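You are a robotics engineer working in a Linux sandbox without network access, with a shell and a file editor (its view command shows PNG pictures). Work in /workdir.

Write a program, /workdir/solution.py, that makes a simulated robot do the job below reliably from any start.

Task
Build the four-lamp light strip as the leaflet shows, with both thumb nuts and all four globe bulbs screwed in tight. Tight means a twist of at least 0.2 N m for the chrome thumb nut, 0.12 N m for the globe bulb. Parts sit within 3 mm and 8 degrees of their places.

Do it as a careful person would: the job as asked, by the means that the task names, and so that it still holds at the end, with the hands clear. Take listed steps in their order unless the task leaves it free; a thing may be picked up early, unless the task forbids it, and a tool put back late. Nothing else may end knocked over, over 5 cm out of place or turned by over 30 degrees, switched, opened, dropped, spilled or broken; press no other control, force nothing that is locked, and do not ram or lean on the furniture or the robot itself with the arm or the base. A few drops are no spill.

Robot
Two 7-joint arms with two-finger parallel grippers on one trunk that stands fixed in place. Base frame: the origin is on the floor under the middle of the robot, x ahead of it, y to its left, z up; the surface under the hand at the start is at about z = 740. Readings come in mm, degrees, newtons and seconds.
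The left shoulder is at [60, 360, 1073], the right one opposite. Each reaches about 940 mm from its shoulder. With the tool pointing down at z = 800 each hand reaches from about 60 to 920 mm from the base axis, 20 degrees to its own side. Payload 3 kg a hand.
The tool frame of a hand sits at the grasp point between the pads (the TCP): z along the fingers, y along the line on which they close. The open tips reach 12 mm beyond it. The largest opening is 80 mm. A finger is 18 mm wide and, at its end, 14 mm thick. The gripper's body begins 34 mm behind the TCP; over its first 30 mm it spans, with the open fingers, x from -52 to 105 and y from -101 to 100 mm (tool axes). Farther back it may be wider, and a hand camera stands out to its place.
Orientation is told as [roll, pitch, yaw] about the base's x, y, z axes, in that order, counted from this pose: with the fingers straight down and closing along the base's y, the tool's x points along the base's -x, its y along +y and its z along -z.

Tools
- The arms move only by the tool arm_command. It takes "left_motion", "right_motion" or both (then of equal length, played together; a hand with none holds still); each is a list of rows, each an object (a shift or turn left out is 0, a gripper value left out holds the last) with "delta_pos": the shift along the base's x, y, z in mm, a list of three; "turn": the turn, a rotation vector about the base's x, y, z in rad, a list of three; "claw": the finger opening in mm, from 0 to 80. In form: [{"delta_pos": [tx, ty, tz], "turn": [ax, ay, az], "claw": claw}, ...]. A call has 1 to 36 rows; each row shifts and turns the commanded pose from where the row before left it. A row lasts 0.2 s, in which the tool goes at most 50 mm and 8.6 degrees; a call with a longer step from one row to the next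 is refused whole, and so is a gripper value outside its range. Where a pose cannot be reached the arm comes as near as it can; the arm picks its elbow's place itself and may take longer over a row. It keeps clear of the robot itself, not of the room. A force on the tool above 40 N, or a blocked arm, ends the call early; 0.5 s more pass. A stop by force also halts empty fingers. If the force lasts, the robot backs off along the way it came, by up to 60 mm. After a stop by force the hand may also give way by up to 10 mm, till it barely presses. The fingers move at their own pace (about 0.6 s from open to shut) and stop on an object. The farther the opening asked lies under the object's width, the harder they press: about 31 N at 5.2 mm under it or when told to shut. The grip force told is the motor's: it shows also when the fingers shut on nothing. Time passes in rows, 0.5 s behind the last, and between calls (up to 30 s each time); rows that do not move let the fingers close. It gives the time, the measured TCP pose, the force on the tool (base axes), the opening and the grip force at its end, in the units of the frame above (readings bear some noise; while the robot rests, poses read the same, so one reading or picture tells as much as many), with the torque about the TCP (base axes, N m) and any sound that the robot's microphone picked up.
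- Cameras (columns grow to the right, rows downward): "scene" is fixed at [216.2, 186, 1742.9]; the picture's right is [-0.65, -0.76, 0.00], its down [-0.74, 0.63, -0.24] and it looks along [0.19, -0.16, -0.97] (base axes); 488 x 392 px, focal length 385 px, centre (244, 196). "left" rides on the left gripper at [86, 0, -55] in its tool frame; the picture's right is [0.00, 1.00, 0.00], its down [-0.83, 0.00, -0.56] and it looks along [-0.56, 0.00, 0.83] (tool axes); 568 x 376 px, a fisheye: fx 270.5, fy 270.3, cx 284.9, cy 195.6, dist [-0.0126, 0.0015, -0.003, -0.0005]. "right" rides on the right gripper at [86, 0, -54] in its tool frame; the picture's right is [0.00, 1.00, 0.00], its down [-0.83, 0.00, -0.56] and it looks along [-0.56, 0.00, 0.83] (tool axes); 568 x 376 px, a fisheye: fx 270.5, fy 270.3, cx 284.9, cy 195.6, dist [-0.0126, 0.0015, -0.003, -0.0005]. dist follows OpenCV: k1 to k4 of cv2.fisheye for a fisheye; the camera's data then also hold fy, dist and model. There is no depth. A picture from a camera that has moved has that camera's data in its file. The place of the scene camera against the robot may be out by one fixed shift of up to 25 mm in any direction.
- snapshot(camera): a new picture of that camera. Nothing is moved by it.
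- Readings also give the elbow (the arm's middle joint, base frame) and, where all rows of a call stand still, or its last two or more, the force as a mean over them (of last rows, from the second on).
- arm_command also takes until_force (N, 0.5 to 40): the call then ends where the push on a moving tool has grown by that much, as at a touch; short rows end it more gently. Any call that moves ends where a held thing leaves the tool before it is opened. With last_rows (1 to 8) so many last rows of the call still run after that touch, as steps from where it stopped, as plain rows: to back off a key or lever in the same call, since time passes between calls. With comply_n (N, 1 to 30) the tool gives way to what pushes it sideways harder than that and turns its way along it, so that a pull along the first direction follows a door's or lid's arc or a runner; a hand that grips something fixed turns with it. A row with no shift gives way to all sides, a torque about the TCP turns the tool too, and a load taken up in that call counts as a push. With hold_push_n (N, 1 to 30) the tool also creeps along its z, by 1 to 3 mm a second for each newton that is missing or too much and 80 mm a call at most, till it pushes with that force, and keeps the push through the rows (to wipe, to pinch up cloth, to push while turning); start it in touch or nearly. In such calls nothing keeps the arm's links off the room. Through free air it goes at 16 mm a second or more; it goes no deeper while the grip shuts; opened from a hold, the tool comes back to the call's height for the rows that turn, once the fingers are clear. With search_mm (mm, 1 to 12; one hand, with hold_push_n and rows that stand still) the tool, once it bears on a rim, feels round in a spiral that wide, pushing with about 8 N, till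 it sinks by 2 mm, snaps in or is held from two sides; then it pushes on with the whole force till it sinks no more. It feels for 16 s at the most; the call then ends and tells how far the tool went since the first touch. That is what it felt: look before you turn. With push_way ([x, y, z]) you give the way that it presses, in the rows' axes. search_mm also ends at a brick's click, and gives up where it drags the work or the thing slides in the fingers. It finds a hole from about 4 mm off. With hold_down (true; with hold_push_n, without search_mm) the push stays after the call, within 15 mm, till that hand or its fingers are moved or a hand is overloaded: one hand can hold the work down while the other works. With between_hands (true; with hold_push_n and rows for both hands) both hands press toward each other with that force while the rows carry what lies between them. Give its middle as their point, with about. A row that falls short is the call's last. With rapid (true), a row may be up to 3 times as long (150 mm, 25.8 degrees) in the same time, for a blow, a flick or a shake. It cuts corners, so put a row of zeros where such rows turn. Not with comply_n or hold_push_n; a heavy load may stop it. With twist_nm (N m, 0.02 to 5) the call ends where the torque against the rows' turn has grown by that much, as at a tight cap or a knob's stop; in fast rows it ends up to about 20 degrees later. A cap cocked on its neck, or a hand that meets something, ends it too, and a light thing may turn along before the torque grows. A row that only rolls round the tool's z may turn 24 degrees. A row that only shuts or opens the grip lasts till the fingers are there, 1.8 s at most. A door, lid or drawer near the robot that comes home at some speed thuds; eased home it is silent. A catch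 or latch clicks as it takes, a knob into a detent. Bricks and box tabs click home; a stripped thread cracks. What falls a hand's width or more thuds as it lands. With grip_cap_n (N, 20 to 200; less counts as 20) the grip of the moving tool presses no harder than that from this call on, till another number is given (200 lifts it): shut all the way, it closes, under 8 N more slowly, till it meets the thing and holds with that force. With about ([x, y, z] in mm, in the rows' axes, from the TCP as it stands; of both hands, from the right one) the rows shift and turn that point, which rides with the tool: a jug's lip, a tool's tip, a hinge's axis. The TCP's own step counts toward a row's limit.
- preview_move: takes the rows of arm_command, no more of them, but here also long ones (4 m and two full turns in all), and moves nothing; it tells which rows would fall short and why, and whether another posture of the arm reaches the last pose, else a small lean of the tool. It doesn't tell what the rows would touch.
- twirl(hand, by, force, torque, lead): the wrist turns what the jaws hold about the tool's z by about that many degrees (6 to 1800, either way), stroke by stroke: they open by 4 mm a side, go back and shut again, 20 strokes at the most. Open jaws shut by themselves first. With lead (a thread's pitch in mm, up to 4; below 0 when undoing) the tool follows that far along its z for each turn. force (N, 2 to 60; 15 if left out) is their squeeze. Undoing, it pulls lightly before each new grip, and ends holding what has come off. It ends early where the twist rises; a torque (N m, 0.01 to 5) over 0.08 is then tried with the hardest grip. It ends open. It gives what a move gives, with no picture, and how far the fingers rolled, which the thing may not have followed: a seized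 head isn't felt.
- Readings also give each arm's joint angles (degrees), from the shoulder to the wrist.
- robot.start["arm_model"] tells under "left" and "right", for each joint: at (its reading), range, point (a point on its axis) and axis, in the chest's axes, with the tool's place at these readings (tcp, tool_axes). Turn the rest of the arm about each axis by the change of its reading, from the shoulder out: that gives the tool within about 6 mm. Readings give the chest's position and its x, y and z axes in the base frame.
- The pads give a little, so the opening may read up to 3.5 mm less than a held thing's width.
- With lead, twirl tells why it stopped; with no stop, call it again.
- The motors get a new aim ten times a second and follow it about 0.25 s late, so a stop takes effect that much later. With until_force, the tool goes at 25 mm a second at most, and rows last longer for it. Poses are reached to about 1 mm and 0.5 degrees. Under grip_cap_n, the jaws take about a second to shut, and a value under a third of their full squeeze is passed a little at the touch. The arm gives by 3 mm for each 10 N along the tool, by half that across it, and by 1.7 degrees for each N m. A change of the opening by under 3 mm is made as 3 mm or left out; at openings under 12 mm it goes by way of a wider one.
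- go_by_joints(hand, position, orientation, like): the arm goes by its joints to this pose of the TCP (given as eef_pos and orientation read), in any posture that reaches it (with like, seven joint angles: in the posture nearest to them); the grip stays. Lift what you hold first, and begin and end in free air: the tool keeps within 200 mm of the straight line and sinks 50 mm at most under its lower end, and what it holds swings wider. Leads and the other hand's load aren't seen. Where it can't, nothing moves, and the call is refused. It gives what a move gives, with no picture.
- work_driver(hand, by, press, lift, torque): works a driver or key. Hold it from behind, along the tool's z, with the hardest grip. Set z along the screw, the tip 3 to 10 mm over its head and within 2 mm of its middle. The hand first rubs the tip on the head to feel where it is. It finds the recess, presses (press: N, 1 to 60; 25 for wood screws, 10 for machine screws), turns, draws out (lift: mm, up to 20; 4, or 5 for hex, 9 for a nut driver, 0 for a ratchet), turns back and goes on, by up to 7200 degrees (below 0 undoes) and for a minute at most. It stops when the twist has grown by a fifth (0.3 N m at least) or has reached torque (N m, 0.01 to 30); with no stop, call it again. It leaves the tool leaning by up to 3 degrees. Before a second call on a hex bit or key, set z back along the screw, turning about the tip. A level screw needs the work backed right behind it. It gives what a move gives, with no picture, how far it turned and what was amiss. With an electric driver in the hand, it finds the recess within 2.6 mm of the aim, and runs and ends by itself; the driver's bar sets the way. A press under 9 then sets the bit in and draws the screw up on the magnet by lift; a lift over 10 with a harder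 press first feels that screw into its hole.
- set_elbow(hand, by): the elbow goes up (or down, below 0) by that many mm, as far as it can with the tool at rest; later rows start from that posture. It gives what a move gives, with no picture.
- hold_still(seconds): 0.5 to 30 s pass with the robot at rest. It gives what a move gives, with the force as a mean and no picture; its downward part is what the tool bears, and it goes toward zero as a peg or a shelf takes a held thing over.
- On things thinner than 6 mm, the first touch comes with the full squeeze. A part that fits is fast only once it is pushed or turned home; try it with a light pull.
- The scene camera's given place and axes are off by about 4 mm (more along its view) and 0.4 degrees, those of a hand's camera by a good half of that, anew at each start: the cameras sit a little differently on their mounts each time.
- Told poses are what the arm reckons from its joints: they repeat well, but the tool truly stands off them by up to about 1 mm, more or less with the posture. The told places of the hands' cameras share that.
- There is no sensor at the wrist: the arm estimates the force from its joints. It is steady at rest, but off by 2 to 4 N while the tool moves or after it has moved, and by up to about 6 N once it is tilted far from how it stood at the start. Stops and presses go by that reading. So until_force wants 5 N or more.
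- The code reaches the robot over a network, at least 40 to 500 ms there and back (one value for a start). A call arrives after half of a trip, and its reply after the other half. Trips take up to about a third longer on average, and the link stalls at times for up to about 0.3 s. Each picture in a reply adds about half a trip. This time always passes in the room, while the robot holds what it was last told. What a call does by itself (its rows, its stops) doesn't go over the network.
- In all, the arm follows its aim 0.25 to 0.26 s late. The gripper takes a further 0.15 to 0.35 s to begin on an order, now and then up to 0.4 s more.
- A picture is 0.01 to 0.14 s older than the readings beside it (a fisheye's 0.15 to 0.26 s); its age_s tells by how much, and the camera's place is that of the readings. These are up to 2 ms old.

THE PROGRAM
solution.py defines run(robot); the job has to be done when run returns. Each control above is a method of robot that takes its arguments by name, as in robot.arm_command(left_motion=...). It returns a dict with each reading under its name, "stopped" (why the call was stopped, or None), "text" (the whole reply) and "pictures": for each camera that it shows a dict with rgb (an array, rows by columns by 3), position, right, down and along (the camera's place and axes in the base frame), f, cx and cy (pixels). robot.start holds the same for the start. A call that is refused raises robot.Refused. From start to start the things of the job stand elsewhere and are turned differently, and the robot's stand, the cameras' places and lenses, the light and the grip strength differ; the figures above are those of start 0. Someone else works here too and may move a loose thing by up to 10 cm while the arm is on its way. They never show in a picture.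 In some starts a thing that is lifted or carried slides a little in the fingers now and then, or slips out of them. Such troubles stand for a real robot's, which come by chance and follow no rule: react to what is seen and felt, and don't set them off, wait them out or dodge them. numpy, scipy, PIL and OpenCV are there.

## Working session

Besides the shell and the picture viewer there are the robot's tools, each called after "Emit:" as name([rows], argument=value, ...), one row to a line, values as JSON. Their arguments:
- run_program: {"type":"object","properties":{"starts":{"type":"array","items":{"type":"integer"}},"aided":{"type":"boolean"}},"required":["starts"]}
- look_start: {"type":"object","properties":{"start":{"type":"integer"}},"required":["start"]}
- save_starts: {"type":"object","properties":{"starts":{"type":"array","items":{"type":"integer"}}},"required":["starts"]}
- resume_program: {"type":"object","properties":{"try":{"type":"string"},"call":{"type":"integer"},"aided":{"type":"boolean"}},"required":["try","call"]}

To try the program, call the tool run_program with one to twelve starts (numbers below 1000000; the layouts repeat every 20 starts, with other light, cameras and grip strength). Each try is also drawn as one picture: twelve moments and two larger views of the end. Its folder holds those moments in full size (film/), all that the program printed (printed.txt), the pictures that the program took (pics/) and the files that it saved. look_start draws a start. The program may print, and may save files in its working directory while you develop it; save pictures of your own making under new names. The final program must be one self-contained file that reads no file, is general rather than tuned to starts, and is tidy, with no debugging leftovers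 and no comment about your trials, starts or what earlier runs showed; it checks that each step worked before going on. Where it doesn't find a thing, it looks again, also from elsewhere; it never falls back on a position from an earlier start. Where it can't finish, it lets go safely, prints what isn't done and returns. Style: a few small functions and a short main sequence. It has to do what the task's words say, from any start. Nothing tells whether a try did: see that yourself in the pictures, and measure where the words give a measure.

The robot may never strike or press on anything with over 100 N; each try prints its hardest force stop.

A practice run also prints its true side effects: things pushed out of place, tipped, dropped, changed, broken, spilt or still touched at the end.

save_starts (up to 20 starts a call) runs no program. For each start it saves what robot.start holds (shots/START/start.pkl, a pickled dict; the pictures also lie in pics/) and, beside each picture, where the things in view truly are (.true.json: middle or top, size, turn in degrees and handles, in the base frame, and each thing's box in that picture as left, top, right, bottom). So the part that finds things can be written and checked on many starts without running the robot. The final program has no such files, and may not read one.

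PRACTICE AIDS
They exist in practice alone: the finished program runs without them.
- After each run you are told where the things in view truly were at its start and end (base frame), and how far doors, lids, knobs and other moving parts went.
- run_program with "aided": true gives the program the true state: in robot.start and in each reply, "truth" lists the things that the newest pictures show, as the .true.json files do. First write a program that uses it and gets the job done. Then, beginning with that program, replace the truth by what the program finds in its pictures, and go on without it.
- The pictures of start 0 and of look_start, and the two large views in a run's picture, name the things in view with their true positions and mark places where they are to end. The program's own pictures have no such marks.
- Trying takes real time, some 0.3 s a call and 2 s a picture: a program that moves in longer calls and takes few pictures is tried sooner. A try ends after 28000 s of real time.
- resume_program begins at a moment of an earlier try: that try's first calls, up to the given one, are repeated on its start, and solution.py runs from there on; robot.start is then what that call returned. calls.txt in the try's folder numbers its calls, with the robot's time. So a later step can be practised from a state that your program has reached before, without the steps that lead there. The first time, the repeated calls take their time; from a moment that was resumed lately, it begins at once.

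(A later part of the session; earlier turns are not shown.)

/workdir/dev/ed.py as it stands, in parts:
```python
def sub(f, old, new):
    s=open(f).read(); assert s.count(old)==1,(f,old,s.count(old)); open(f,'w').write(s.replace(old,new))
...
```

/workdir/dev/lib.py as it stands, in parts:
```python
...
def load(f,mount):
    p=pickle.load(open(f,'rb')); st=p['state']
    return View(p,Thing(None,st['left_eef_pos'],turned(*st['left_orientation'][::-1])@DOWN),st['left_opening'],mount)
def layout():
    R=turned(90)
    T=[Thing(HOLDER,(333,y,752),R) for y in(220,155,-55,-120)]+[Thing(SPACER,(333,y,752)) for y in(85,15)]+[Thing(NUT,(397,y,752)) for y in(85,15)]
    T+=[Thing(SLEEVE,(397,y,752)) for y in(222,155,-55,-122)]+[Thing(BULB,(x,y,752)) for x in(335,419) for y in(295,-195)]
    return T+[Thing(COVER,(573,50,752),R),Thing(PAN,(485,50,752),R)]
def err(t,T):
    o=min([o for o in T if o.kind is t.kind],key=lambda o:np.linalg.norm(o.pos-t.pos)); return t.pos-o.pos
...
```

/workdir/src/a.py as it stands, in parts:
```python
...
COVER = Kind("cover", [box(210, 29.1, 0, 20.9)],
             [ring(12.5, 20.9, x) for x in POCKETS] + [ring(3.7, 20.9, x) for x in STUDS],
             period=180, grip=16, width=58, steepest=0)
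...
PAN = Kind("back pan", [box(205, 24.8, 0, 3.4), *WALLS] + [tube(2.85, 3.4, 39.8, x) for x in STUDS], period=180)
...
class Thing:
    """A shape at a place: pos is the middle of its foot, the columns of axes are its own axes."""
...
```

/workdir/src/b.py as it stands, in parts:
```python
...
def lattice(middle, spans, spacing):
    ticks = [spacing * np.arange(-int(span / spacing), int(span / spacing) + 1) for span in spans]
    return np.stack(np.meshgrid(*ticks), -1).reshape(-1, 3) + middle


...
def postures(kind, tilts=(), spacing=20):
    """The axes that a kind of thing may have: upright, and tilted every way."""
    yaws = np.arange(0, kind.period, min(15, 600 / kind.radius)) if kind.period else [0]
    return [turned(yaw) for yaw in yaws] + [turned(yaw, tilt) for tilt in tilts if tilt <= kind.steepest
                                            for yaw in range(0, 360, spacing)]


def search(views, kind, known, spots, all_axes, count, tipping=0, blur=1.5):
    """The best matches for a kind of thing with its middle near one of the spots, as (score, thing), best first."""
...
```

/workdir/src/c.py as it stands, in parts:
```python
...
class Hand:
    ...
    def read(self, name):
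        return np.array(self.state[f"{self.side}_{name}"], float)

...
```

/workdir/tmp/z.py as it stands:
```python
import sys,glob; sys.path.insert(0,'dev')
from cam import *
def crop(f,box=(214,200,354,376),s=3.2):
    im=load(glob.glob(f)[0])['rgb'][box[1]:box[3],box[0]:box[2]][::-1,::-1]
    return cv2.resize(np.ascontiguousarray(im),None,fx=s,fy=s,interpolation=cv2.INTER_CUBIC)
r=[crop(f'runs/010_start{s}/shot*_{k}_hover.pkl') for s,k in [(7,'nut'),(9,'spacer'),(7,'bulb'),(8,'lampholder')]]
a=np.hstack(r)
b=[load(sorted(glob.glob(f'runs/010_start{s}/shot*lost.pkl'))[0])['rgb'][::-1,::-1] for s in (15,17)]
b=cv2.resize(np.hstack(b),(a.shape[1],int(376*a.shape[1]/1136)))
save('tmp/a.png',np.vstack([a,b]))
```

```bash
cd /workdir; cat src/d.py; cat src/z.py; cat mk.sh
```

```text
# ---------------------------------------------------------------- finding the parts

SURE = 0.38  # the match that counts as having found a thing


def survey(bench):
    """Finds the whole kit and calibrates the camera on it."""
    views = bench.overviews
    for viewpoints in ([(520, 0, 360, 22), (480, 200, 240, 15), (480, -100, 240, 15)],
                       [(420, 100, 400, 15), (560, 250, 300, 25), (560, -150, 300, 25)]):
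        views[:] = [bench.look_from([x, y, TABLE_Z + z], 0, pitch) for x, y, z, pitch in viewpoints]
        found = []
        for kind, count in KIT.items():
            spots = lattice([500, 0, bench.board_z + kind.height / 2], [280, 450, 0], 2.5 + kind.radius / 80)
            matches = search(views[:1] if kind.radius > 100 else views, kind, found, spots, postures(kind), count)
            found += [thing for score, thing in matches if score > SURE]
        if len(found) == sum(KIT.values()):
            break
    else:
        raise Failure("some parts of the kit can't be seen")
    bench.things, bench.pan, bench.loose = found, found[0], found[1:]
    level = np.median([thing.pos[2] for thing in found])
    for thing in found:
        thing.pos[2], thing.axes = level, turned(thing.yaw)
    views = views + [bench.look_from(bench.pan.pos + [x, 0, z], yaw, pitch) for x, z, yaw, pitch in (
        (15, 150, 0, 25), (-85, 130, 0, -15), (0, 130, 0, 0), (0, 130, -90, 0), (0, 150, -180, 0))]
    calibrate(views, found, bench.mount, (6, 5, 4, 3, 2, 1.5, 1, 1))
    bench.board_z, side = bench.pan.pos[2], bench.pan.local(nearest(found, NUT, bench.pan.pos).pos)[1]
    bench.board = Thing(BOARD, bench.pan.pos, turned(bench.pan.yaw + 180 * (side < 0)))
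    bench.fixtures = [Thing(PEG, spacer.pos) for spacer in found if spacer.kind is SPACER]
    bench.fixtures += [Thing(RACK, (bulb.pos + nearest(bench.others(bulb), BULB, bulb.pos).pos) / 2, bench.pan.axes)
                       for bulb in found if bulb.kind is BULB]


def nearest(things, kind, point):
    return min((thing for thing in things if thing.kind is kind), key=lambda t: np.linalg.norm(t.pos - point))


def find_again(bench, part):
    """Looks for a part that isn't where it was, standing or fallen, in ever wider circles."""
    around = np.r_[part.middle[:2], bench.board_z + 15 + part.kind.height / 2]
    for span, height, yaws in ((130, 130, (0, 0, -90)), (200, 190, (-45, -135, -180)), (420, 300, (0, 0, -90))):
        middle = np.clip(around, [370, -220, 0], [520, 500, np.inf])
        views = [bench.look_from([*(middle + turned(yaw) @ [40, side * height / 2, 0])[:2], bench.board_z + height],
                                 yaw, 15) for yaw, side in zip(yaws, (1, -1, 0))]
        score, match = search_anyhow(views, part.kind, bench.others(part), around, [span, span, 32])
        if score > SURE:
            part.pos, part.axes = match.pos, match.axes
            if not part.fallen and np.radians(part.tilt) * part.kind.radius < 4:
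                settle(bench, part)
            return
    raise Failure(f"a {part.kind.name} is lost")


def settle(bench, part):
    """Puts an upright part level, and on the board or the table if it is that near to one."""
    part.pos, part.axes = part.middle - part.kind.height / 2 * UP, turned(part.yaw)
    for ground in (bench.board_z, bench.board_z - BOARD_THICKNESS):
        if abs(part.pos[2] - ground) < 2.5:
            part.pos[2] = ground


def measure(bench, view, part):
    """Measures a resting part in a close picture. Tells whether it is there."""
    others, turns = bench.others(part), part.kind.period or part.fallen
    seen = Thing(part.kind, part.pos, part.axes)
    refine([view], seen, others, [1, 1, 0, 0, 0, 3 * bool(turns)])
    if evidence([view], seen, others)[0] < SURE + 0.1:
        snap(view, seen, others, [10, 10, 0], (0, -4, 4, -8, 8) if turns else (0,))
        refine([view], seen, others, [2, 2, 0, 0, 0, 3 * bool(turns)])
    if evidence([view], seen, others)[0] < SURE - 0.08:
        return False
    part.pos, part.axes = seen.pos, seen.axes
    return True


def gone(bench, view, part):
    """Whether a picture shows plainly that a part has left its place."""
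    others = bench.others(part)
    match, share = evidence([view], part, others)
    return share > 0.8 and match < 0.2 and not measure(bench, view, Thing(part.kind, part.pos, part.axes))


# ---------------------------------------------------------------- picking and placing

NUDGES = [(0, 0), (0.8, 0), (-0.8, 0), (0, 0.8), (0, -0.8), (1.6, 0), (-1.6, 0), (1.1, 1.1), (-1.1, -1.1),
          (1.1, -1.1), (-1.1, 1.1), (0, 1.8), (0, -1.8), (2.6, 0), (-2.6, 0), (0, 2.8), (0, -2.8)]


def handiest(bench, poses, part):
    """The index of the hand pose (pos, angles, opening) in reach with the best room for the hand and the wrist."""
    def merit(i):
        room = bench.clearance(*poses[i], part)
        if part.fallen and not bench.held:
            return min(room, 2) - i / 100
        return min(room, 5) + min(room, 12) / 10 - abs(poses[i][1][0]) / 120
    for i in sorted(range(len(poses)), key=merit, reverse=True):
        if bench.hand.reaches(poses[i][0] + 10 * UP, poses[i][1]):
            return i
    raise Failure(f"a {part.kind.name} is out of reach")


def grasp_poses(bench, part):
    """The ways to take a part: from above, but a bulb that was laid out for it from behind its globe."""
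    kind = part.kind
    if not part.fallen:
        yaws = [wrap(part.yaw + 70, 180) - 70] if kind is COVER else range(-180, 46, 15)
        return [(part.grasp_point, np.array([yaw, 0.0, 0.0]), min(80, kind.width + 18)) for yaw in yaws]
    heading, heights = np.degrees(np.arctan2(part.axes[1, 2], part.axes[0, 2])), part.world(kind.skin)[:, 2]
    if kind is BULB and np.linalg.norm(part.middle - bench.spare_spot) < 70 and abs(heading) < 45:
        return [(part.grasp_point, np.array([heading, 57, 0]), kind.width + 18)]
    ways = [(turn, part.grasp_point, kind.width + 14) for turn in (180, 0)]  # best with its top toward the camera
    if kind is not BULB and 70 < part.tilt < 110:
        ways += [(turn, part.middle, kind.height + 12) for turn in (90, -90)]
    lowest = [-np.inf, -np.inf, max(heights.min() + 13.5, heights.max() - 25)]
    return [(np.maximum(point + turned(heading) @ [0, aside, 0], lowest),
             np.array([wrap(heading + turn + 100) - 100, 0, 0]), opening)
            for turn, point, opening in ways for aside in (0, 4, -4)]


def still_there(bench, view, part):
    """Measures a part in a picture, and looks for it and for any other loose part that has left its place."""
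    missing = [] if measure(bench, view, part) else [part]
    missing += [other for other in bench.loose if other is not part and gone(bench, view, other)]
    for other in missing:
        find_again(bench, other)
    return not missing


def pick(bench, part):
    """Takes a part, looking twice on the way down. Tells whether it is in the fingers."""
    hand, kind, poses = bench.hand, part.kind, grasp_poses(bench, part)
    pos, angles, opening = poses[handiest(bench, poses, part)]
    top, offset = part.world(kind.skin)[:, 2].max(), pos - part.middle
    bench.travel([*pos[:2], top + 65], angles, opening)
    if not still_there(bench, bench.look_closely(), part):
        return False
    bench.move([*(part.middle + offset)[:2], top + 24], pace=10, rest=3)
    if not still_there(bench, bench.look(), part):
        return False
    bench.move([*(part.middle + offset)[:2], hand.pos[2]], squared(hand.angles, part))
    if not bench.lower(pos[2]):
        bench.move(hand.pos + 1.5 * UP)
    if hand.pos[2] < pos[2] + 10:
        hand.grip(0)
        if hand.read("opening") > min(kind.width, kind.height) - 6:
            bench.hold(part)
            return True
        hand.grip(opening)
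    else:  # something stands under a fingertip: another turn of the hand is tried next
        bench.fixtures += [Thing(PEG, hand.tool.world([0, side * (opening / 2 + 7), 26])) for side in (1, -1)]
    find_again(bench, part)
    return False


def squared(angles, part):
    """The hand's angles, turned a little so that its pads lie flat on a part that calls for that."""
    way = part.axes[:, 2] if part.fallen else part.axes[:, 0]
    off = wrap(np.degrees(np.arctan2(way[1], way[0])) - angles[0], 90)
    return angles + [off * (part.fallen or part.kind is COVER), 0, 0]


def measure_grasp(bench, view):
    """Measures how the held part sits in the fingers; it may have slid down, or tipped between the pads."""
    kind, others, frame = bench.held.kind, bench.others(bench.held), turned(bench.hand.angles[0])
    tips = (-5, -2.5, 2.5, 5) if kind in (BULB, COVER) else ()
    guesses = [view.tool.carrying(Thing(None, [0, 0, 0], turned(0, tip)).carrying(bench.grasp))
               for tip in (0, 0, *tips)]
    snap(view, guesses[1], others, [0, 0, 20])
    for guess in guesses:
        refine([view], guess, others, [0.3, 0.5, 3, 0.3, 2 if tips else 0.3, 3 * bool(kind.period)], frame)
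    matches = [evidence([view], guess, others)[0] + 0.1 * (guess is guesses[0]) for guess in guesses]
    bench.grasp = view.tool.seeing(guesses[np.argmax(matches)])


def seat_of(bench, step, along, view=None):
    """Where a part is let into the strip (a screwed one goes deeper later), measured anew if a picture is given."""
    spot = bench.pan.world([along, 0, 0])
    guide = bench.pan if step.guide is PAN else nearest(bench.things, HOLDER, spot)
    seen = Thing(step.guide, guide.pos, guide.axes)
    if view:
        refine([view], seen, [bench.held] if step.guide is SOCKET else bench.others(guide), [0.5, 0.5, 0, 0, 0, 0])
    spot = seen.world([along * (step.guide is PAN), 0, 0])
    height = step.foot + (step.thread.depth if step.thread else 0)
    return Thing(step.kind, [*spot[:2], bench.board_z + height], bench.pan.axes)


def sight_holder(bench, along):
    """Measures where a lampholder stands, for it has play in its pocket."""
    holder = nearest(bench.things, HOLDER, bench.pan.world([along, 0, 0]))
    bench.travel(holder.pos + 100 * UP, np.zeros(3))
    view, socket = bench.look_closely(), Thing(SOCKET, holder.pos)
    snap(view, socket, [], [3, 3, 0])
    refine([view], socket, [], [1, 1, 0, 0, 0, 0])
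    holder.pos = socket.pos


def hand_pose(bench, pos, axes):
    """The pose of the hand that gives the held part a place."""
    tool_axes = axes @ bench.grasp.axes.T
    yaw, pitch, roll = Rotation.from_matrix(tool_axes @ DOWN).as_euler("xyz", degrees=True)[::-1]
    return pos - tool_axes @ bench.grasp.pos, np.array([wrap(yaw + 90) - 90, pitch, roll])


def insert(bench, step, along):
    """Sets the held part on its seat, trying round the aim if it catches on a rim. Tells whether it went in."""
    hand, part, seat = bench.hand, bench.held, seat_of(bench, step, along)
    rim = (bench.board_z + step.entry - seat.pos[2]) * UP
    turns = [turned(turn) for turn in range(0, 360, part.kind.period or 15)]
    poses = [(*hand_pose(bench, seat.pos, turn @ seat.axes), part.kind.width + 11) for turn in turns]
    choice = handiest(bench, poses, part)
    bench.travel(poses[choice][0] + rim + 16 * UP, poses[choice][1])
    for nudge in NUDGES:
        view = bench.look_closely()
        measure_grasp(bench, view)
        seat = seat_of(bench, step, along, view)
        pos, angles = hand_pose(bench, seat.pos + [*nudge, 0], turns[choice] @ seat.axes)
        bench.move(pos + rim + 7 * UP, angles, pace=6, rest=1)
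        if part.kind is COVER:
            hand.turn_exactly(angles[0])
            if bench.lower(pos[2] + 28):
                hand.wobble_down(16)
        for _ in range(2):
            bench.lower(pos[2] - 2.5)
            if hand.read("eef_pos")[2] < pos[2] + 2:
                return True
        bench.move([*hand.pos[:2], pos[2] + rim[2] + 16], pace=8, rest=3)
    return False


def let_go(bench):
    """Opens the fingers a little if they grip, and draws the hand up."""
    bench.held = None
    if bench.hand.read("finger_force") > 5:
        bench.hand.grip(min(80, bench.hand.read("opening") + 11))
    bench.move(bench.hand.pos + 55 * UP, pace=12, rest=3)


def pose_to_set_down(bench, spot, angles):
    """Where the hand puts the held part down on a spot, as gently as its bulk allows."""
    tool = Thing(None, [0, 0, 0], turned(*angles) @ DOWN)
    part = tool.carrying(bench.grasp)
    hand_low = min(tool.world(skin(solid, 200))[:, 2].min() for solid in hand_solids(0))
    return spot - np.r_[part.middle[:2], min(part.world(part.kind.skin)[:, 2].min() + 1, hand_low - 2)]


def set_down(bench, spot, angles):
    pos = pose_to_set_down(bench, spot, angles)
    bench.travel(pos + 30 * UP, angles)
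    bench.lower(pos[2])
    let_go(bench)


def free_spot(bench, angles):
    """A bare place on the table, beside the kit, where the hand can put the held part down at these angles."""
    view = bench.overviews[1]
    clutter = np.abs(view.softened(1.5))
    spots = lattice([410, 420, bench.board_z - BOARD_THICKNESS], [20, 160, 0], 20)
    for spot in sorted(spots, key=lambda s: view.sample(clutter, lattice(s + [60, 0, 0], [140, 135, 0], 5)).mean()):
        pos = pose_to_set_down(bench, spot, angles)
        if bench.clearance(pos, angles, 40, bench.held) > 20 and bench.hand.reaches(pos, angles):
            return spot
    raise Failure(f"there is no room to stand a {bench.held.kind.name} up")


def stand_up(bench):
    """Tips the held, fallen part upright on a free spot, or first lays it there to take it the right way round.

    The hand tips with its fingers toward the robot, which keeps the forearm high.
    """
    part, (ahead, aside, down) = bench.held, bench.grasp.axes[:, 2]
    bearing = np.degrees(np.arctan2(aside, ahead))
    if part.kind is BULB:
        angles = np.array([wrap(bearing - 90) - 85, 0, 0])
    elif abs(bearing) < 30 or down > 0.9:
        angles = np.array([15, np.clip(np.degrees(np.arccos(-down)) - part.kind.lean, 0, 72), 0])
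    else:
        angles = np.array([bearing / 2 - 80, 0, 0])
    bench.spare_spot = free_spot(bench, angles)
    set_down(bench, bench.spare_spot, angles)
    find_again(bench, part)


def seated(part, seat):
    off = wrap(part.yaw - seat.yaw, part.kind.period) if part.kind.period else 0
    return np.linalg.norm(part.pos - seat.pos) < 2.8 and part.tilt < 8 and abs(off) < 6


def bring(bench, part, step, along):
    """One try at bringing a part to its seat. Afterwards its place is known, wherever it has got to."""
    if step.guide is not PAN:
        sight_holder(bench, along)
    if not pick(bench, part):
        return
    if bench.grasp.axes[2, 2] > -0.95:
        stand_up(bench)
    elif not insert(bench, step, along):
        set_down(bench, *bench.origin)
        find_again(bench, part)
    elif step.thread:
        part.pos, part.axes = seat_of(bench, step, along).pos, LEVEL
    else:
        let_go(bench)
        part.pos[2], part.axes = bench.board_z + step.foot, turned(part.yaw)
        if not (measure(bench, bench.look_closely(), part) and seated(part, seat_of(bench, step, along))):
            find_again(bench, part)


def place(bench, step, along):
    """Puts a part on its seat, finding it again whenever it is moved, slips or falls."""
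    part = nearest(bench.loose, step.kind, seat_of(bench, step, along).pos)
    for _ in range(12):
        try:
            bring(bench, part, step, along)
        except Slipped:
            part.pos[2] = bench.board_z
            find_again(bench, part)
        if seated(part, seat_of(bench, step, along)):
            bench.loose.remove(part)
            return part
    raise Failure(f"a {part.kind.name} doesn't go into its place")


# ---------------------------------------------------------------- screwing

def nip_up(hand):
    """Turns a nut on with the hardest grip. Tells whether the pads rode over its corners, which takes 0.3 N m."""
    hand.grip(0)
    openings = []
    for _ in range(14):
        hand.move(hand.pos, hand.angles - [8, 0, 0])
        openings.append(hand.read("opening"))
    hand.grip(NUT.width + 13)
    return np.ptp(openings[-6:]) > 0.7


def screw_in(bench, part, thread):
    """Screws a seated part down until it has made its turns and is tight."""
    hand, upright = bench.hand, np.array([-60.0, 0, 0])
    if not bench.held or np.linalg.norm(hand.read("eef_pos") - part.grasp_point) > 3.5 or abs(hand.angles[1]) > 3:
        let_go(bench)
        bench.travel(part.grasp_point + 50 * UP, upright, part.kind.width + 14)
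        if not bench.lower(part.grasp_point[2]):
            raise Failure(f"the fingers can't get round a {part.kind.name}")
    bench.held, start, share = None, part.pos, 0
    for _ in range(7):
        rolled, twisted = hand.twirl(thread)
        share += rolled / 360 * thread.lead / thread.depth
        part.pos = start - min(share, 1) * thread.depth * UP
        bench.move(part.grasp_point, upright if part.kind is NUT else hand.angles * [1, 0, 0])
        if twisted and share > 0.9 and (part.kind is not NUT or nip_up(hand)):
            let_go(bench)
            return
    raise Failure(f"a {part.kind.name} doesn't come tight")


# ---------------------------------------------------------------- the job

def clear_away(bench):
    """Puts down what is held, and lifts the hand clear of the work."""
    try:
        if bench.held in bench.loose:
            set_down(bench, *bench.origin)
        let_go(bench)
    except (Failure, Slipped):
        bench.hand.grip(min(80, bench.hand.read("opening") + 11))
    bench.hand.move([*bench.hand.pos[:2], bench.board_z + 260])


def run(robot):
    bench, to_do = Bench(robot), [(step, along) for step in STEPS for along in step.places]
    try:
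        Hand(robot, "right").move([400, -420, TABLE_Z + 310])
        survey(bench)
        while to_do:
            step, along = to_do[0]
            part = place(bench, step, along)
            if step.thread:
                screw_in(bench, part, step.thread)
            to_do.pop(0)
    except (Failure, robot.Refused) as trouble:
        print(f"Stopped: {trouble}. Not fitted:", ", ".join(step.kind.name for step, _ in to_do))
    clear_away(bench)


# ---- development wrapper
import pickle, time, functools
np.set_printoptions(precision=2, suppress=True, linewidth=200)
_LOG = open('log.txt', 'w'); _B = [None]; _N = [0]; _TR = [None]
def log(*a, loud=False):
    t = _B[0].hand.state['time_s'] if _B[0] else 0
    print('%6.1f' % t, *a, file=_LOG, flush=True)
    if loud: print('%.0f' % t, *a)
def _ts(t): return '%s %s yaw %.2f tilt %.1f' % (t.kind.name if t.kind else '', t.pos, t.yaw, t.tilt) + (' mid %s' % t.middle if t.tilt > 10 else '')
_WORD = {'lampholder': 'lampholder', 'spacer': 'spacer', 'thumb nut': 'nut', 'sleeve': 'sleeve', 'bulb': 'bulb', 'cover': 'cover', 'back pan': 'pan'}
def _true(t):
    T = [o for o in (_TR[0] or []) if _WORD[t.kind.name] in o['name']]
    if not T: return ''
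    o = min(T, key=lambda o: np.linalg.norm(np.array(o['centre']) - t.world([0, 0, t.kind.height / 2])))
    return 'TRUE %s foot %s yaw %s tilt %s' % (o['centre'], o['foot_top_z'][0], o['yaw'], o['tilt'])
def _look(self):
    rep = self.robot.snapshot(camera='left'); p = rep['pictures']['left']; _TR[0] = rep.get('truth')
    v = View(p, self.hand.tool, float(self.hand.read('opening')), self.mount)
    d = dict(p); d['state'] = {k: x for k, x in self.hand.state.items() if k != 'pictures'}; d['truth'] = _TR[0]
    d['things'] = [(t.kind.name, t.pos.copy(), t.axes.copy()) for t in self.things]; d['mount'] = (self.mount.pos, self.mount.axes)
    d['held'] = self.things.index(self.held) if self.held else None
    pickle.dump(d, open('v%03d.pkl' % _N[0], 'wb')); log('look', _N[0], v.tool.pos, self.hand.read('orientation'), 'cmd', self.hand.pos, self.hand.angles); _N[0] += 1
    return v
Bench.look = _look
def _hook(owner, name, after):
    f = getattr(owner, name) if owner else globals()[name]
    @functools.wraps(f)
    def g(*a, **k):
        t0 = time.time(); r = f(*a, **k); after(r, time.time() - t0, *a, **k); return r
    setattr(owner, name, g) if owner else globals().__setitem__(name, g)
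_hook(Bench, '__init__', lambda r, dt, b, robot: _B.__setitem__(0, b))
def _extra(st): return ' | '.join(l[:230] for l in st['text'].split('\n') if not l.startswith(('stops so far', 'time_s', 'left_', 'right_', 'chest', 'left joints', 'right joints', 'truth')))
def _send(r, dt, h, rows, **g):
    x = _extra(h.state)
    if x and not g: log('  reply', h.read('eef_pos'), h.read('opening'), x, loud=not r)
_hook(Hand, 'send', _send)
_hook(Bench, 'lower', lambda r, dt, b, z, **k: log('  lower', '%.1f' % z, r, b.hand.read('eef_pos'), 'F', b.hand.read('force'), _extra(b.hand.state)[:110]))
_hook(Hand, 'twirl', lambda r, dt, h, t: log('  twirl', r, h.read('eef_pos'), h.read('orientation'), h.angles, _extra(h.state)))
_hook(None, 'survey', lambda r, dt, b: log('survey %.0fs' % dt, 'mount', b.mount.pos, 'board %.2f' % b.board_z, _ts(b.pan)))
_hook(None, 'search', lambda r, dt, v, kind, *a, **k: log('  search %.0fs' % dt, [('%.2f' % s, _ts(t)) for s, t in r]))
_hook(None, 'find_again', lambda r, dt, b, p: log('FOUND AGAIN', _ts(p), _true(p), loud=True))
_hook(None, 'measure', lambda r, dt, b, v, p: log('  measure', r, _ts(p), np.array(evidence([v], p, b.others(p) if p in b.things else [])), _true(p)))
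_hook(Bench, 'hold', lambda r, dt, b, p: log('  hold', b.width, b.grasp.pos))
_hook(None, 'measure_grasp', lambda r, dt, b, v: log('  grasp', b.grasp.pos, 'axis', b.grasp.axes[:, 2] * 57.3, _ts(v.tool.carrying(b.grasp)), np.array(evidence([v], v.tool.carrying(b.grasp), b.others(b.held))), _true(b.held)))
_hook(None, 'seat_of', lambda r, dt, b, s, a, view=None: view and log('  seat', _ts(r)))
_hook(None, 'insert', lambda r, dt, b, s, a: log('  inserted', r))
_hook(None, 'place', lambda r, dt, b, s, a: log('DONE', s.kind.name, a, 'real %.0fs' % dt))
_hook(None, 'screw_in', lambda r, dt, b, p, t: log('TIGHT', 'real %.0fs' % dt))
_hook(None, 'nip_up', lambda r, dt, h: log('  nip', r))
_hook(None, 'follow', lambda r, dt, v, T, O: log('  follow', _ts(T[0])))
_hook(Hand, 'turn_exactly', lambda r, dt, h, y: log('  exact %.2f' % y, h.read('orientation'), h.read('eef_pos')))
_hook(Hand, 'wobble_down', lambda r, dt, h, y: log('  wobble', h.read('eef_pos'), h.read('force'), h.read('ft_torque'), _extra(h.state)[:60]))
_hook(None, 'sight_holder', lambda r, dt, b, a: log('  sight', _ts(nearest(b.things, HOLDER, b.pan.world([a, 0, 0]))), _true(nearest(b.things, HOLDER, b.pan.world([a, 0, 0])))))
_hook(Bench, 'travel', lambda r, dt, b, p, a, *k, **kw: abs(a[1]) > 30 and log('  tilted', p, a, b.hand.read('joint angles'), 'elbow', b.hand.read('elbow')))
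#!/bin/bash
# mk.sh [extra files]: development build;  mk.sh final: the program alone
cd /workdir
if [ "$1" = final ]; then cat src/a.py src/b.py src/c.py src/d.py > solution.py; else cat src/a.py src/b.py src/c.py src/d.py src/z.py "$@" > solution.py; fi
python3 -m py_compile solution.py && wc -l solution.py
```

```bash
cd /workdir; cat dev/t18.py; cat dev/lib.py; cat dev/c_drop.py dev/e_drop.py; cat dev/ed.py; ls runs; ls dev
```

```text
exec(open('/workdir/dev/lib.py').read())
L=layout()
for r in sys.argv[1:]:
    views=[load(f'runs/{r}/v00{k}.pkl',Thing(None,np.zeros(3))) for k in range(3)]; found=[]; out=[]
    for kind,count in KIT.items():
        spots=lattice([500,0,752+kind.height/2],[280,450,0],2.5+kind.radius/80)
        m=search(views[:1] if kind.radius>100 else views,kind,found,spots,postures(kind),count+1)
        found+=[t for s,t in m[:count]]
        out.append('%s %.2f/%.2f e%.0f'%(kind.name[:6],m[count-1][0],m[count][0] if len(m)>count else 0,max(np.linalg.norm(err(t,L)) for s,t in m[:count])))
    print(r,' | '.join(out),flush=True)
import pickle,glob,time,sys
exec(open('/workdir/src/a.py').read()+open('/workdir/src/b.py').read())
np.set_printoptions(precision=2,suppress=True,linewidth=170)
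DOWN=np.diag([-1.,1.,-1.])
def load(f,mount):
    p=pickle.load(open(f,'rb')); st=p['state']
    return View(p,Thing(None,st['left_eef_pos'],turned(*st['left_orientation'][::-1])@DOWN),st['left_opening'],mount)
def layout():
    R=turned(90)
    T=[Thing(HOLDER,(333,y,752),R) for y in(220,155,-55,-120)]+[Thing(SPACER,(333,y,752)) for y in(85,15)]+[Thing(NUT,(397,y,752)) for y in(85,15)]
    T+=[Thing(SLEEVE,(397,y,752)) for y in(222,155,-55,-122)]+[Thing(BULB,(x,y,752)) for x in(335,419) for y in(295,-195)]
    return T+[Thing(COVER,(573,50,752),R),Thing(PAN,(485,50,752),R)]
def err(t,T):
    o=min([o for o in T if o.kind is t.kind],key=lambda o:np.linalg.norm(o.pos-t.pos)); return t.pos-o.pos
def draw(v,things,sc=3,crop=None):
    im=cv2.resize(v.picture['rgb'],None,fx=sc,fy=sc,interpolation=cv2.INTER_CUBIC)
    for t in things:
        for u in v.outline(t,things,1.5)[1]: cv2.circle(im,tuple(np.round(((u+.5)*sc-.5)*16).astype(int)),12,(0,255,0) if t.kind is not PAN else(255,0,0),-1,cv2.LINE_AA,4)
    if crop is not None:
        u=(v.project(np.array(crop[0],float))*sc).astype(int); im=cv2.getRectSubPix(im,crop[1],(int(u[0]),int(u[1])))
    return np.ascontiguousarray(im[::-1,::-1,::-1])
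KINDS={k.name:k for k in globals().values() if isinstance(k,Kind)} if False else {}
for _k in list(globals().values()):
    if isinstance(_k,Kind): KINDS[_k.name]=_k
def loadv(f):
    p=pickle.load(open(f,'rb')); v=load(f,Thing(None,*p['mount']))
    T=[Thing(KINDS[n],a,b) for n,a,b in p['things'] if n in KINDS]
    return v,T,(T[p['held']] if p['held'] is not None else None),p['truth']
def tru(truth,t):
    w={'thumb nut':'nut','back pan':'pan'}.get(t.kind.name,t.kind.name)
    T=[o for o in truth or [] if w in o['name']]
    return min(T,key=lambda o:np.linalg.norm(np.array(o['centre'][:2])-t.pos[:2]))['centre'] if T else None
DROP = {SPACER: STUDS, COVER: (0.0,), NUT: STUDS, SLEEVE: POCKETS[:3], BULB: POCKETS}; TILTS = [0, 20, 35]
_insert = insert; _dropped = set(); _rng = np.random.default_rng(SEED) if 'SEED' in globals() else None
def insert(bench, step, along):
    global _rng
    h = bench.hand
    if _rng is None: _rng = np.random.default_rng(int(bench.robot.start['left_eef_pos'][0] * 10))
    key = (step.kind.name, along)
    if key not in _dropped and step.kind in DROP and along in DROP[step.kind]:
        _dropped.add(key)
        seat = seat_of(bench, step, along).pos
        share = _rng.choice([0, 0, 0.4]); tilt = 0 if step.kind is COVER else _rng.choice(TILTS)
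        pos = h.pos + 62 * UP; bench.move(pos, pace=10)
        pos = pos + share * np.r_[(seat - pos)[:2], 0]
        bench.move(pos, h.angles + [0, tilt, 0], pace=20)
        h.grip(min(80, h.read('opening') + 25)); bench.held = None
        bench.move(h.pos + 10 * UP, h.angles * [1, 0, 0])
        log('DROPPED', key, 'share', share, 'tilt', tilt)
        raise Slipped
    return _insert(bench, step, along)
_hook(None, 'stand_up', lambda r, dt, b: log('  stood'))
_hook(None, 'free_spot', lambda r, dt, b, a: log('  spot', r, a))
_hook(None, 'handiest', lambda r, dt, b, P, p: log('  handiest', r, P[r], '%.1f' % b.clearance(*P[r], p)))
def run(robot):
    bench = Bench(robot)
    Hand(robot, "right").move([400, -420, TABLE_Z + 310])
    survey(bench)
    for step in STEPS:
        if STEPS.index(step) > max(i for i, s in enumerate(STEPS) if s.kind in DROP): break
        for along in step.places:
            try: place(bench, step, along)
            except Failure as e:
                log('FAILED', e, loud=True); clear_away(bench); return
            if step.thread: let_go(bench)
    clear_away(bench)
def sub(f, old, new):
    s=open(f).read(); assert s.count(old)==1,(f,old,s.count(old)); open(f,'w').write(s.replace(old,new))
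def between(f, a, b, new):
    s=open(f).read(); i=s.index(a); j=s.index(b,i); open(f,'w').write(s[:i]+new+s[j:])
002_start1
003_start0
004_start0
005_start0
006_start0
007_start0
008_start0
009_start1
009_start2
009_start3
009_start4
009_start5
009_start6
010_start10
010_start11
010_start12
010_start13
010_start14
010_start15
010_start16
010_start17
010_start22
010_start7
010_start8
010_start9
011_start0
011_start1
011_start2
011_start3
011_start4
011_start5
012_start0
012_start1
013_start0
014_start0
014_start1
014_start2
014_start3
015_start2
016_start0
017_start0
018_start0
019_start0
020_start3
021_start0
021_start1
021_start4
021_start5
022_start0
022_start1
022_start15
022_start17
023_start17
024_start2
024_start3
025_start2
025_start3
aim.py
base.py
base2.py
c_drop.py
cam.py
e1.py
e2.py
e3.py
e4.py
e5.py
e6.py
e7.py
e8.py
e9.py
e_cover.py
e_drop.py
e_open.py
e_pos.py
e_reach.py
e_tq.py
e_tq2.py
ed.py
first3.py
lib.py
mont.py
show.py
t1.py
t10.py
t11.py
t12.py
t13.py
t14.py
t15.py
t16.py
t17.py
t18.py
t19.py
t2.py
t3.py
t4.py
t5.py
t6.py
t7.py
t8.py
t9.py
v0.py
```

```bash
cd /workdir; cat > dev/t20.py <<'E'
exec(open('/workdir/dev/lib.py').read())
L=layout()
for r in sys.argv[1:]:
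    views=[load(f'runs/{r}/v00{k}.pkl',Thing(None,np.zeros(3))) for k in range(3)]; out=[]
    for sel in ([0],[1],[2],[1,2]):
        found=[]
        for kind in (PAN,COVER):
            t0=time.time()
            spots=lattice([500,0,752+kind.height/2],[280,450,0],2.5+kind.radius/80)
            m=search([views[i] for i in sel],kind,found,spots,postures(kind),2)
            found+=[t for s,t in m[:1]]
            out.append('%s %.2f/%.2f e%.0f %.0fs'%(kind.name[:5],m[0][0],m[1][0] if len(m)>1 else 0,np.linalg.norm(err(m[0][1],L)),time.time()-t0))
        out.append('||')
    print(r,' '.join(out),flush=True)
E
(python3 dev/t20.py 022_start0 022_start1 022_start15 021_start4 > /tmp/a.txt &  python3 dev/t20.py 022_start17 024_start2 024_start3 021_start5 > /tmp/b.txt; wait); cat /tmp/a.txt /tmp/b.txt
```

```text
Still running in the background as job /tmp/bash_jobs.1000/b0ee111b2618 (pid 6793).
```

```bash
cat /tmp/a.txt /tmp/b.txt; top -bn1 | head -15
```

```text
022_start0 back  0.40/0.30 e7 26s cover 0.74/0.37 e7 13s || back  0.52/0.32 e4 23s cover 0.72/0.34 e5 13s || back  0.57/0.41 e6 33s cover 0.68/0.27 e6 16s || back  0.53/0.36 e6 62s cover 0.68/0.24 e5 27s ||
022_start1 back  0.43/0.33 e6 26s cover 0.76/0.43 e5 12s || back  0.59/0.37 e7 23s cover 0.72/0.32 e7 10s || back  0.54/0.40 e6 22s cover 0.40/0.23 e6 11s || back  0.54/0.37 e7 49s cover 0.42/0.23 e7 21s ||
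022_start15 back  0.46/0.33 e3 26s cover 0.74/0.33 e2 17s || back  0.59/0.37 e1 28s cover 0.72/0.33 e1 13s || back  0.58/0.40 e2 25s cover 0.35/0.27 e105 14s || back  0.58/0.39 e2 53s cover 0.69/0.38 e2 21s ||
022_start17 back  0.49/0.34 e5 27s cover 0.78/0.46 e5 14s || back  0.63/0.40 e5 22s cover 0.74/0.36 e5 11s || back  0.60/0.41 e4 33s cover 0.37/0.35 e8 15s || back  0.61/0.36 e4 65s cover 0.70/0.27 e5 28s ||
024_start2 back  0.50/0.35 e3 26s cover 0.77/0.34 e3 13s || back  0.61/0.39 e2 28s cover 0.73/0.35 e2 10s || back  0.60/0.42 e2 23s cover 0.37/0.24 e6 11s || back  0.59/0.40 e2 51s cover 0.69/0.23 e2 20s ||
top - 12:59:39 up 15:30,  0 users,  load average: 2.22, 1.84, 1.19
Tasks: 84 total, 3 running, 81 sleep, 0 d-sleep, 0 stopped, 0 zombie
%Cpu(s): 97.6 us,  2.4 sy,  0.0 ni,  0.0 id,  0.0 wa,  0.0 hi,  0.0 si,  0.0 st 
MiB Mem :   3984.7 total,   3344.9 free,    566.1 used,    303.5 buff/cache     
MiB Swap:      0.0 total,      0.0 free,      0.0 used.   3418.6 avail Mem 

  PID USER      PR  NI    VIRT    RES    SHR S  %CPU  %MEM     TIME+ COMMAND
 6797 agent     20   0  561788 177136  47968 R  98.9   4.3   9:01.21 python3.13
 6798 agent     20   0  536644 151800  47920 R  98.9   3.7   8:43.09 python3.13
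    1 root      10 -10   65500  13300   9960 S   0.0   0.3   2:28.83 process_a+
    2 root      20   0       0      0      0 S   0.0   0.0   0:00.01 kthreadd
    3 root      20   0       0      0      0 S   0.0   0.0   0:00.00 pool_work+
    4 root       0 -20       0      0      0 I   0.0   0.0   0:00.00 kworker/R+
    5 root       0 -20       0      0      0 I   0.0   0.0   0:00.00 kworker/R+
    6 root       0 -20       0      0      0 I   0.0   0.0   0:00.00 kworker/R+
```

```bash
cd /workdir; pkill -f t20.py; python3 - <<'E'
exec(open('dev/ed.py').read())
sub('src/d.py','search(views[:1] if kind.radius > 100','search(views[1:2] if kind.radius > 100')
E
./mk.sh dev/c_drop.py dev/e_drop.py
```

```text
1095 solution.py
```

Emit:
run_program(starts=[2,3], aided=true)

```text
start 2: the program ran to its end; ended at 1244 s after 609 calls; force stops 0; side effects: none; picture: runs/026_start2/film.png
truly, at the start (base frame, mm): porcelain lampholder middle [333.0, 220.0, 775.0], turned -90.0 degrees; brass lamp sleeve middle [397.0, 222.0, 764.0], turned -90.0 degrees; porcelain lampholder middle [333.0, 155.0, 775.0], turned -90.0 degrees; brass lamp sleeve middle [397.0, 155.0, 764.0], turned -90.0 degrees; porcelain lampholder middle [333.0, -55.0, 775.0], turned -90.0 degrees; brass lamp sleeve middle [397.0, -55.0, 764.0], turned -90.0 degrees; porcelain lampholder middle [333.0, -120.0, 775.0], turned -90.0 degrees; brass lamp sleeve middle [397.0, -122.0, 764.0], turned -90.0 degrees; black spacer middle [333.0, 85.0, 762.0], turned -90.0 degrees; black spacer middle [333.0, 15.0, 762.0], turned -90.0 degrees; chrome lamp cover middle [573.0, 50.0, 762.0], turned -90.0 degrees; chrome thumb nut middle [397.0, 85.0, 761.0], turned -90.0 degrees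; chrome thumb nut middle [397.0, 15.0, 761.0], turned -90.0 degrees; globe bulb middle [335.0, 295.0, 789.0], turned -90.0 degrees; globe bulb middle [419.0, 295.0, 789.0], turned -90.0 degrees; globe bulb middle [335.0, -195.0, 789.0], turned -90.0 degrees
truly, at the end (base frame, mm): porcelain lampholder middle [484.0, 207.0, 779.0], turned 0.0 degrees; brass lamp sleeve middle [397.0, 222.0, 764.0], turned -90.0 degrees; porcelain lampholder middle [484.0, 102.0, 779.0], turned -90.0 degrees; brass lamp sleeve middle [484.0, 102.0, 791.0], turned -68.0 degrees; porcelain lampholder middle [485.0, -3.0, 779.0], turned -90.0 degrees; brass lamp sleeve middle [485.0, -4.0, 791.0], turned -99.0 degrees; porcelain lampholder middle [485.0, -108.0, 779.0], turned -180.0 degrees; brass lamp sleeve middle [397.0, -122.0, 764.0], turned -90.0 degrees; chrome lamp cover middle [484.0, 49.0, 768.0], turned 90.0 degrees; chrome thumb nut middle [485.0, 155.0, 794.0], turned -107.0 degrees; chrome thumb nut middle [485.0, -55.0, 794.0], turned -85.0 degrees; globe bulb middle [335.0, 295.0, 789.0], turned -90.0 degrees; globe bulb middle [419.0, 295.0, 789.0], turned -90.0 degrees; globe bulb middle [335.0, -195.0, 789.0], turned -90.0 degrees; globe bulb middle [419.0, -195.0, 789.0], turned -90.0 degrees; lamp parts board middle [455.0, 50.0, 755.0], turned -90.0 degrees
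230 FOUND AGAIN spacer [333.53  14.52 750.94] yaw -79.81 tilt 0.0 TRUE [333.0, 15.0, 762.0] foot 752.0 yaw -90.0 tilt 0
300 FOUND AGAIN spacer [298.56  83.52 746.53] yaw -19.17 tilt 91.1 mid [288.75  82.08 746.34] TRUE [288.0, 82.0, 747.0] foot 737.0 yaw -82.0 tilt 90
361 FOUND AGAIN spacer [400.81 502.77 738.94] yaw 19.84 tilt 0.0 TRUE [400.0, 502.0, 750.0] foot 740.0 yaw -55.0 tilt 0
441 FOUND AGAIN cover [572.7   49.65 750.94] yaw 89.93 tilt 0.0 TRUE [572.0, 50.0, 762.0] foot 752.0 yaw -90.0 tilt 0
566 FOUND AGAIN thumb nut [427.49 -15.88 750.94] yaw -178.61 tilt 0.0 TRUE [427.0, -16.0, 761.0] foot 752.0 yaw -84.0 tilt 0
642 FOUND AGAIN thumb nut [427.91 115.35 750.94] yaw 20.40 tilt 0.0 TRUE [427.0, 116.0, 761.0] foot 752.0 yaw -98.0 tilt 0
719 FOUND AGAIN sleeve [397.91 -10.03 766.03] yaw 136.87 tilt 89.7 mid [397.58   1.61 766.08] TRUE [397.0, 2.0, 768.0] foot 745.0 yaw -178.0 tilt 90
784 FOUND AGAIN sleeve [387.71 486.14 754.2 ] yaw 80.03 tilt 89.8 mid [394.36 495.7  754.25] TRUE [394.0, 495.0, 756.0] foot 733.0 yaw 145.0 tilt 90
843 FOUND AGAIN sleeve [400.49 501.95 738.94] yaw -37.36 tilt 0.0 TRUE [400.0, 501.0, 752.0] foot 740.0 yaw -52.0 tilt 0
1034 FOUND AGAIN sleeve [400.31 502.05 738.94] yaw 1.79 tilt 0.0 TRUE [400.0, 502.0, 752.0] foot 740.0 yaw -68.0 tilt 0
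1119 FOUND AGAIN sleeve [385.14 149.9  765.46] yaw -135.83 tilt 89.8 mid [374.39 145.42 765.5 ] TRUE [374.0, 146.0, 768.0] foot 745.0 yaw -68.0 tilt 90
1185 FOUND AGAIN sleeve [398.05 501.41 738.94] yaw 0.91 tilt 0.0 TRUE [398.0, 501.0, 752.0] foot 740.0 yaw -97.0 tilt 0
1240   reply [486.3 -98.9 854.3] 44.1 left hand out of reach, approached as far as the arm can: row 6 (row 6: joint 1 at its end (1 is at the shoulder); short by 9.0 mm and 1.0 degrees)
1240 FAILED the arm was stopped on its way

start 3: the program ran to its end; ended at 3531 s after 1993 calls; force stops 2, the hardest at 40 N; side effects: none; picture: runs/026_start3/film.png
truly, at the start (base frame, mm): porcelain lampholder middle [333.0, 220.0, 775.0], turned -90.0 degrees; brass lamp sleeve middle [397.0, 222.0, 764.0], turned -90.0 degrees; porcelain lampholder middle [333.0, 155.0, 775.0], turned -90.0 degrees; brass lamp sleeve middle [397.0, 155.0, 764.0], turned -90.0 degrees; porcelain lampholder middle [333.0, -55.0, 775.0], turned -90.0 degrees; brass lamp sleeve middle [397.0, -55.0, 764.0], turned -90.0 degrees; porcelain lampholder middle [333.0, -120.0, 775.0], turned -90.0 degrees; brass lamp sleeve middle [397.0, -122.0, 764.0], turned -90.0 degrees; black spacer middle [333.0, 85.0, 762.0], turned -90.0 degrees; black spacer middle [333.0, 15.0, 762.0], turned -90.0 degrees; chrome lamp cover middle [573.0, 50.0, 762.0], turned -90.0 degrees; chrome thumb nut middle [397.0, 85.0, 761.0], turned -90.0 degrees; chrome thumb nut middle [397.0, 15.0, 761.0], turned -90.0 degrees; globe bulb middle [335.0, 295.0, 789.0], turned -90.0 degrees; globe bulb middle [419.0, 295.0, 789.0], turned -90.0 degrees; globe bulb middle [335.0, -195.0, 789.0], turned -90.0 degrees
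truly, at the end (base frame, mm): porcelain lampholder middle [487.0, 205.0, 779.0], turned 0.0 degrees; brass lamp sleeve middle [398.0, 221.0, 764.0], turned -90.0 degrees; porcelain lampholder middle [487.0, 100.0, 779.0], turned -90.0 degrees; brass lamp sleeve middle [398.0, 154.0, 764.0], turned -90.0 degrees; porcelain lampholder middle [486.0, -5.0, 779.0], turned -90.0 degrees; brass lamp sleeve middle [397.0, -56.0, 764.0], turned -90.0 degrees; porcelain lampholder middle [516.0, -108.0, 771.0], turned 70.0 degrees; brass lamp sleeve middle [397.0, -123.0, 764.0], turned -90.0 degrees; black spacer middle [487.0, 152.0, 766.0], turned 163.0 degrees; black spacer middle [486.0, -57.0, 766.0], turned 80.0 degrees; chrome lamp cover middle [585.0, 50.0, 762.0], turned -80.0 degrees; chrome thumb nut middle [398.0, 84.0, 761.0], turned -90.0 degrees; chrome thumb nut middle [398.0, 14.0, 761.0], turned -90.0 degrees; globe bulb middle [336.0, 294.0, 789.0], turned -90.0 degrees; globe bulb middle [420.0, 294.0, 789.0], turned -90.0 degrees; globe bulb middle [335.0, -196.0, 789.0], turned -90.0 degrees
224 FOUND AGAIN spacer [240.58  33.91 745.7 ] yaw 179.12 tilt 90.5 mid [249.87  30.41 745.61] TRUE [251.0, 30.0, 747.0] foot 737.0 yaw -111.0 tilt 90
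286 FOUND AGAIN spacer [418.84 501.65 739.02] yaw -0.31 tilt 0.0 TRUE [419.0, 502.0, 750.0] foot 740.0 yaw 125.0 tilt 0
366 FOUND AGAIN spacer [353.74 109.35 757.38] yaw -178.48 tilt 90.8 mid [363.66 109.52 757.24] TRUE [364.0, 110.0, 759.0] foot 749.0 yaw -89.0 tilt 90
419 FOUND AGAIN spacer [399.91 498.84 746.13] yaw -171.32 tilt 90.2 mid [409.67 500.61 746.1 ] TRUE [410.0, 501.0, 747.0] foot 737.0 yaw -79.0 tilt 90
476 FOUND AGAIN spacer [421.87 502.04 739.02] yaw 0.47 tilt 0.0 TRUE [422.0, 502.0, 750.0] foot 740.0 yaw 127.0 tilt 180
559 FOUND AGAIN cover [536.7   50.45 752.83] yaw 89.99 tilt 3.5 TRUE [538.0, 51.0, 765.0] foot 752.0 yaw -90.0 tilt 4
962 FOUND AGAIN cover [597.34  64.9  747.45] yaw 100.12 tilt 2.2 TRUE [598.0, 65.0, 762.0] foot 752.0 yaw -80.0 tilt 180
1241 FOUND AGAIN cover [608.99   7.48 748.38] yaw 98.09 tilt 0.0 TRUE [609.0, 9.0, 762.0] foot 752.0 yaw -82.0 tilt 180
1538 FOUND AGAIN cover [604.14  14.22 748.22] yaw 98.23 tilt 0.0 TRUE [605.0, 10.0, 762.0] foot 752.0 yaw -81.0 tilt 180
1777 FOUND AGAIN cover [602.44  10.11 746.56] yaw 98.28 tilt 2.7 TRUE [603.0, 10.0, 762.0] foot 752.0 yaw -82.0 tilt 180
2029 FOUND AGAIN cover [598.04  19.12 746.64] yaw 99.24 tilt 2.8 TRUE [599.0, 18.0, 762.0] foot 752.0 yaw -81.0 tilt 180
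2306 FOUND AGAIN cover [592.57  30.58 746.69] yaw 99.70 tilt 2.6 TRUE [593.0, 29.0, 762.0] foot 752.0 yaw -80.0 tilt 180
2565 FOUND AGAIN cover [589.01  34.81 747.09] yaw 100.07 tilt 2.7 TRUE [590.0, 34.0, 762.0] foot 752.0 yaw -80.0 tilt 180
2830 FOUND AGAIN cover [585.21  53.77 747.  ] yaw 99.86 tilt 3.5 TRUE [587.0, 50.0, 762.0] foot 752.0 yaw -80.0 tilt 180
3039 FOUND AGAIN cover [587.55  49.2  751.02] yaw 100.13 tilt 0.0 TRUE [588.0, 49.0, 762.0] foot 752.0 yaw -80.0 tilt 180
3401 FOUND AGAIN cover [585.83  49.83 733.67] yaw 100.40 tilt 3.1 TRUE [585.0, 50.0, 762.0] foot 752.0 yaw -80.0 tilt 180
3498 FOUND AGAIN cover [585.03  51.68 739.31] yaw 100.20 tilt 2.9 TRUE [585.0, 50.0, 762.0] foot 752.0 yaw -80.0 tilt 180
3498 FAILED a cover doesn't go into its place
```

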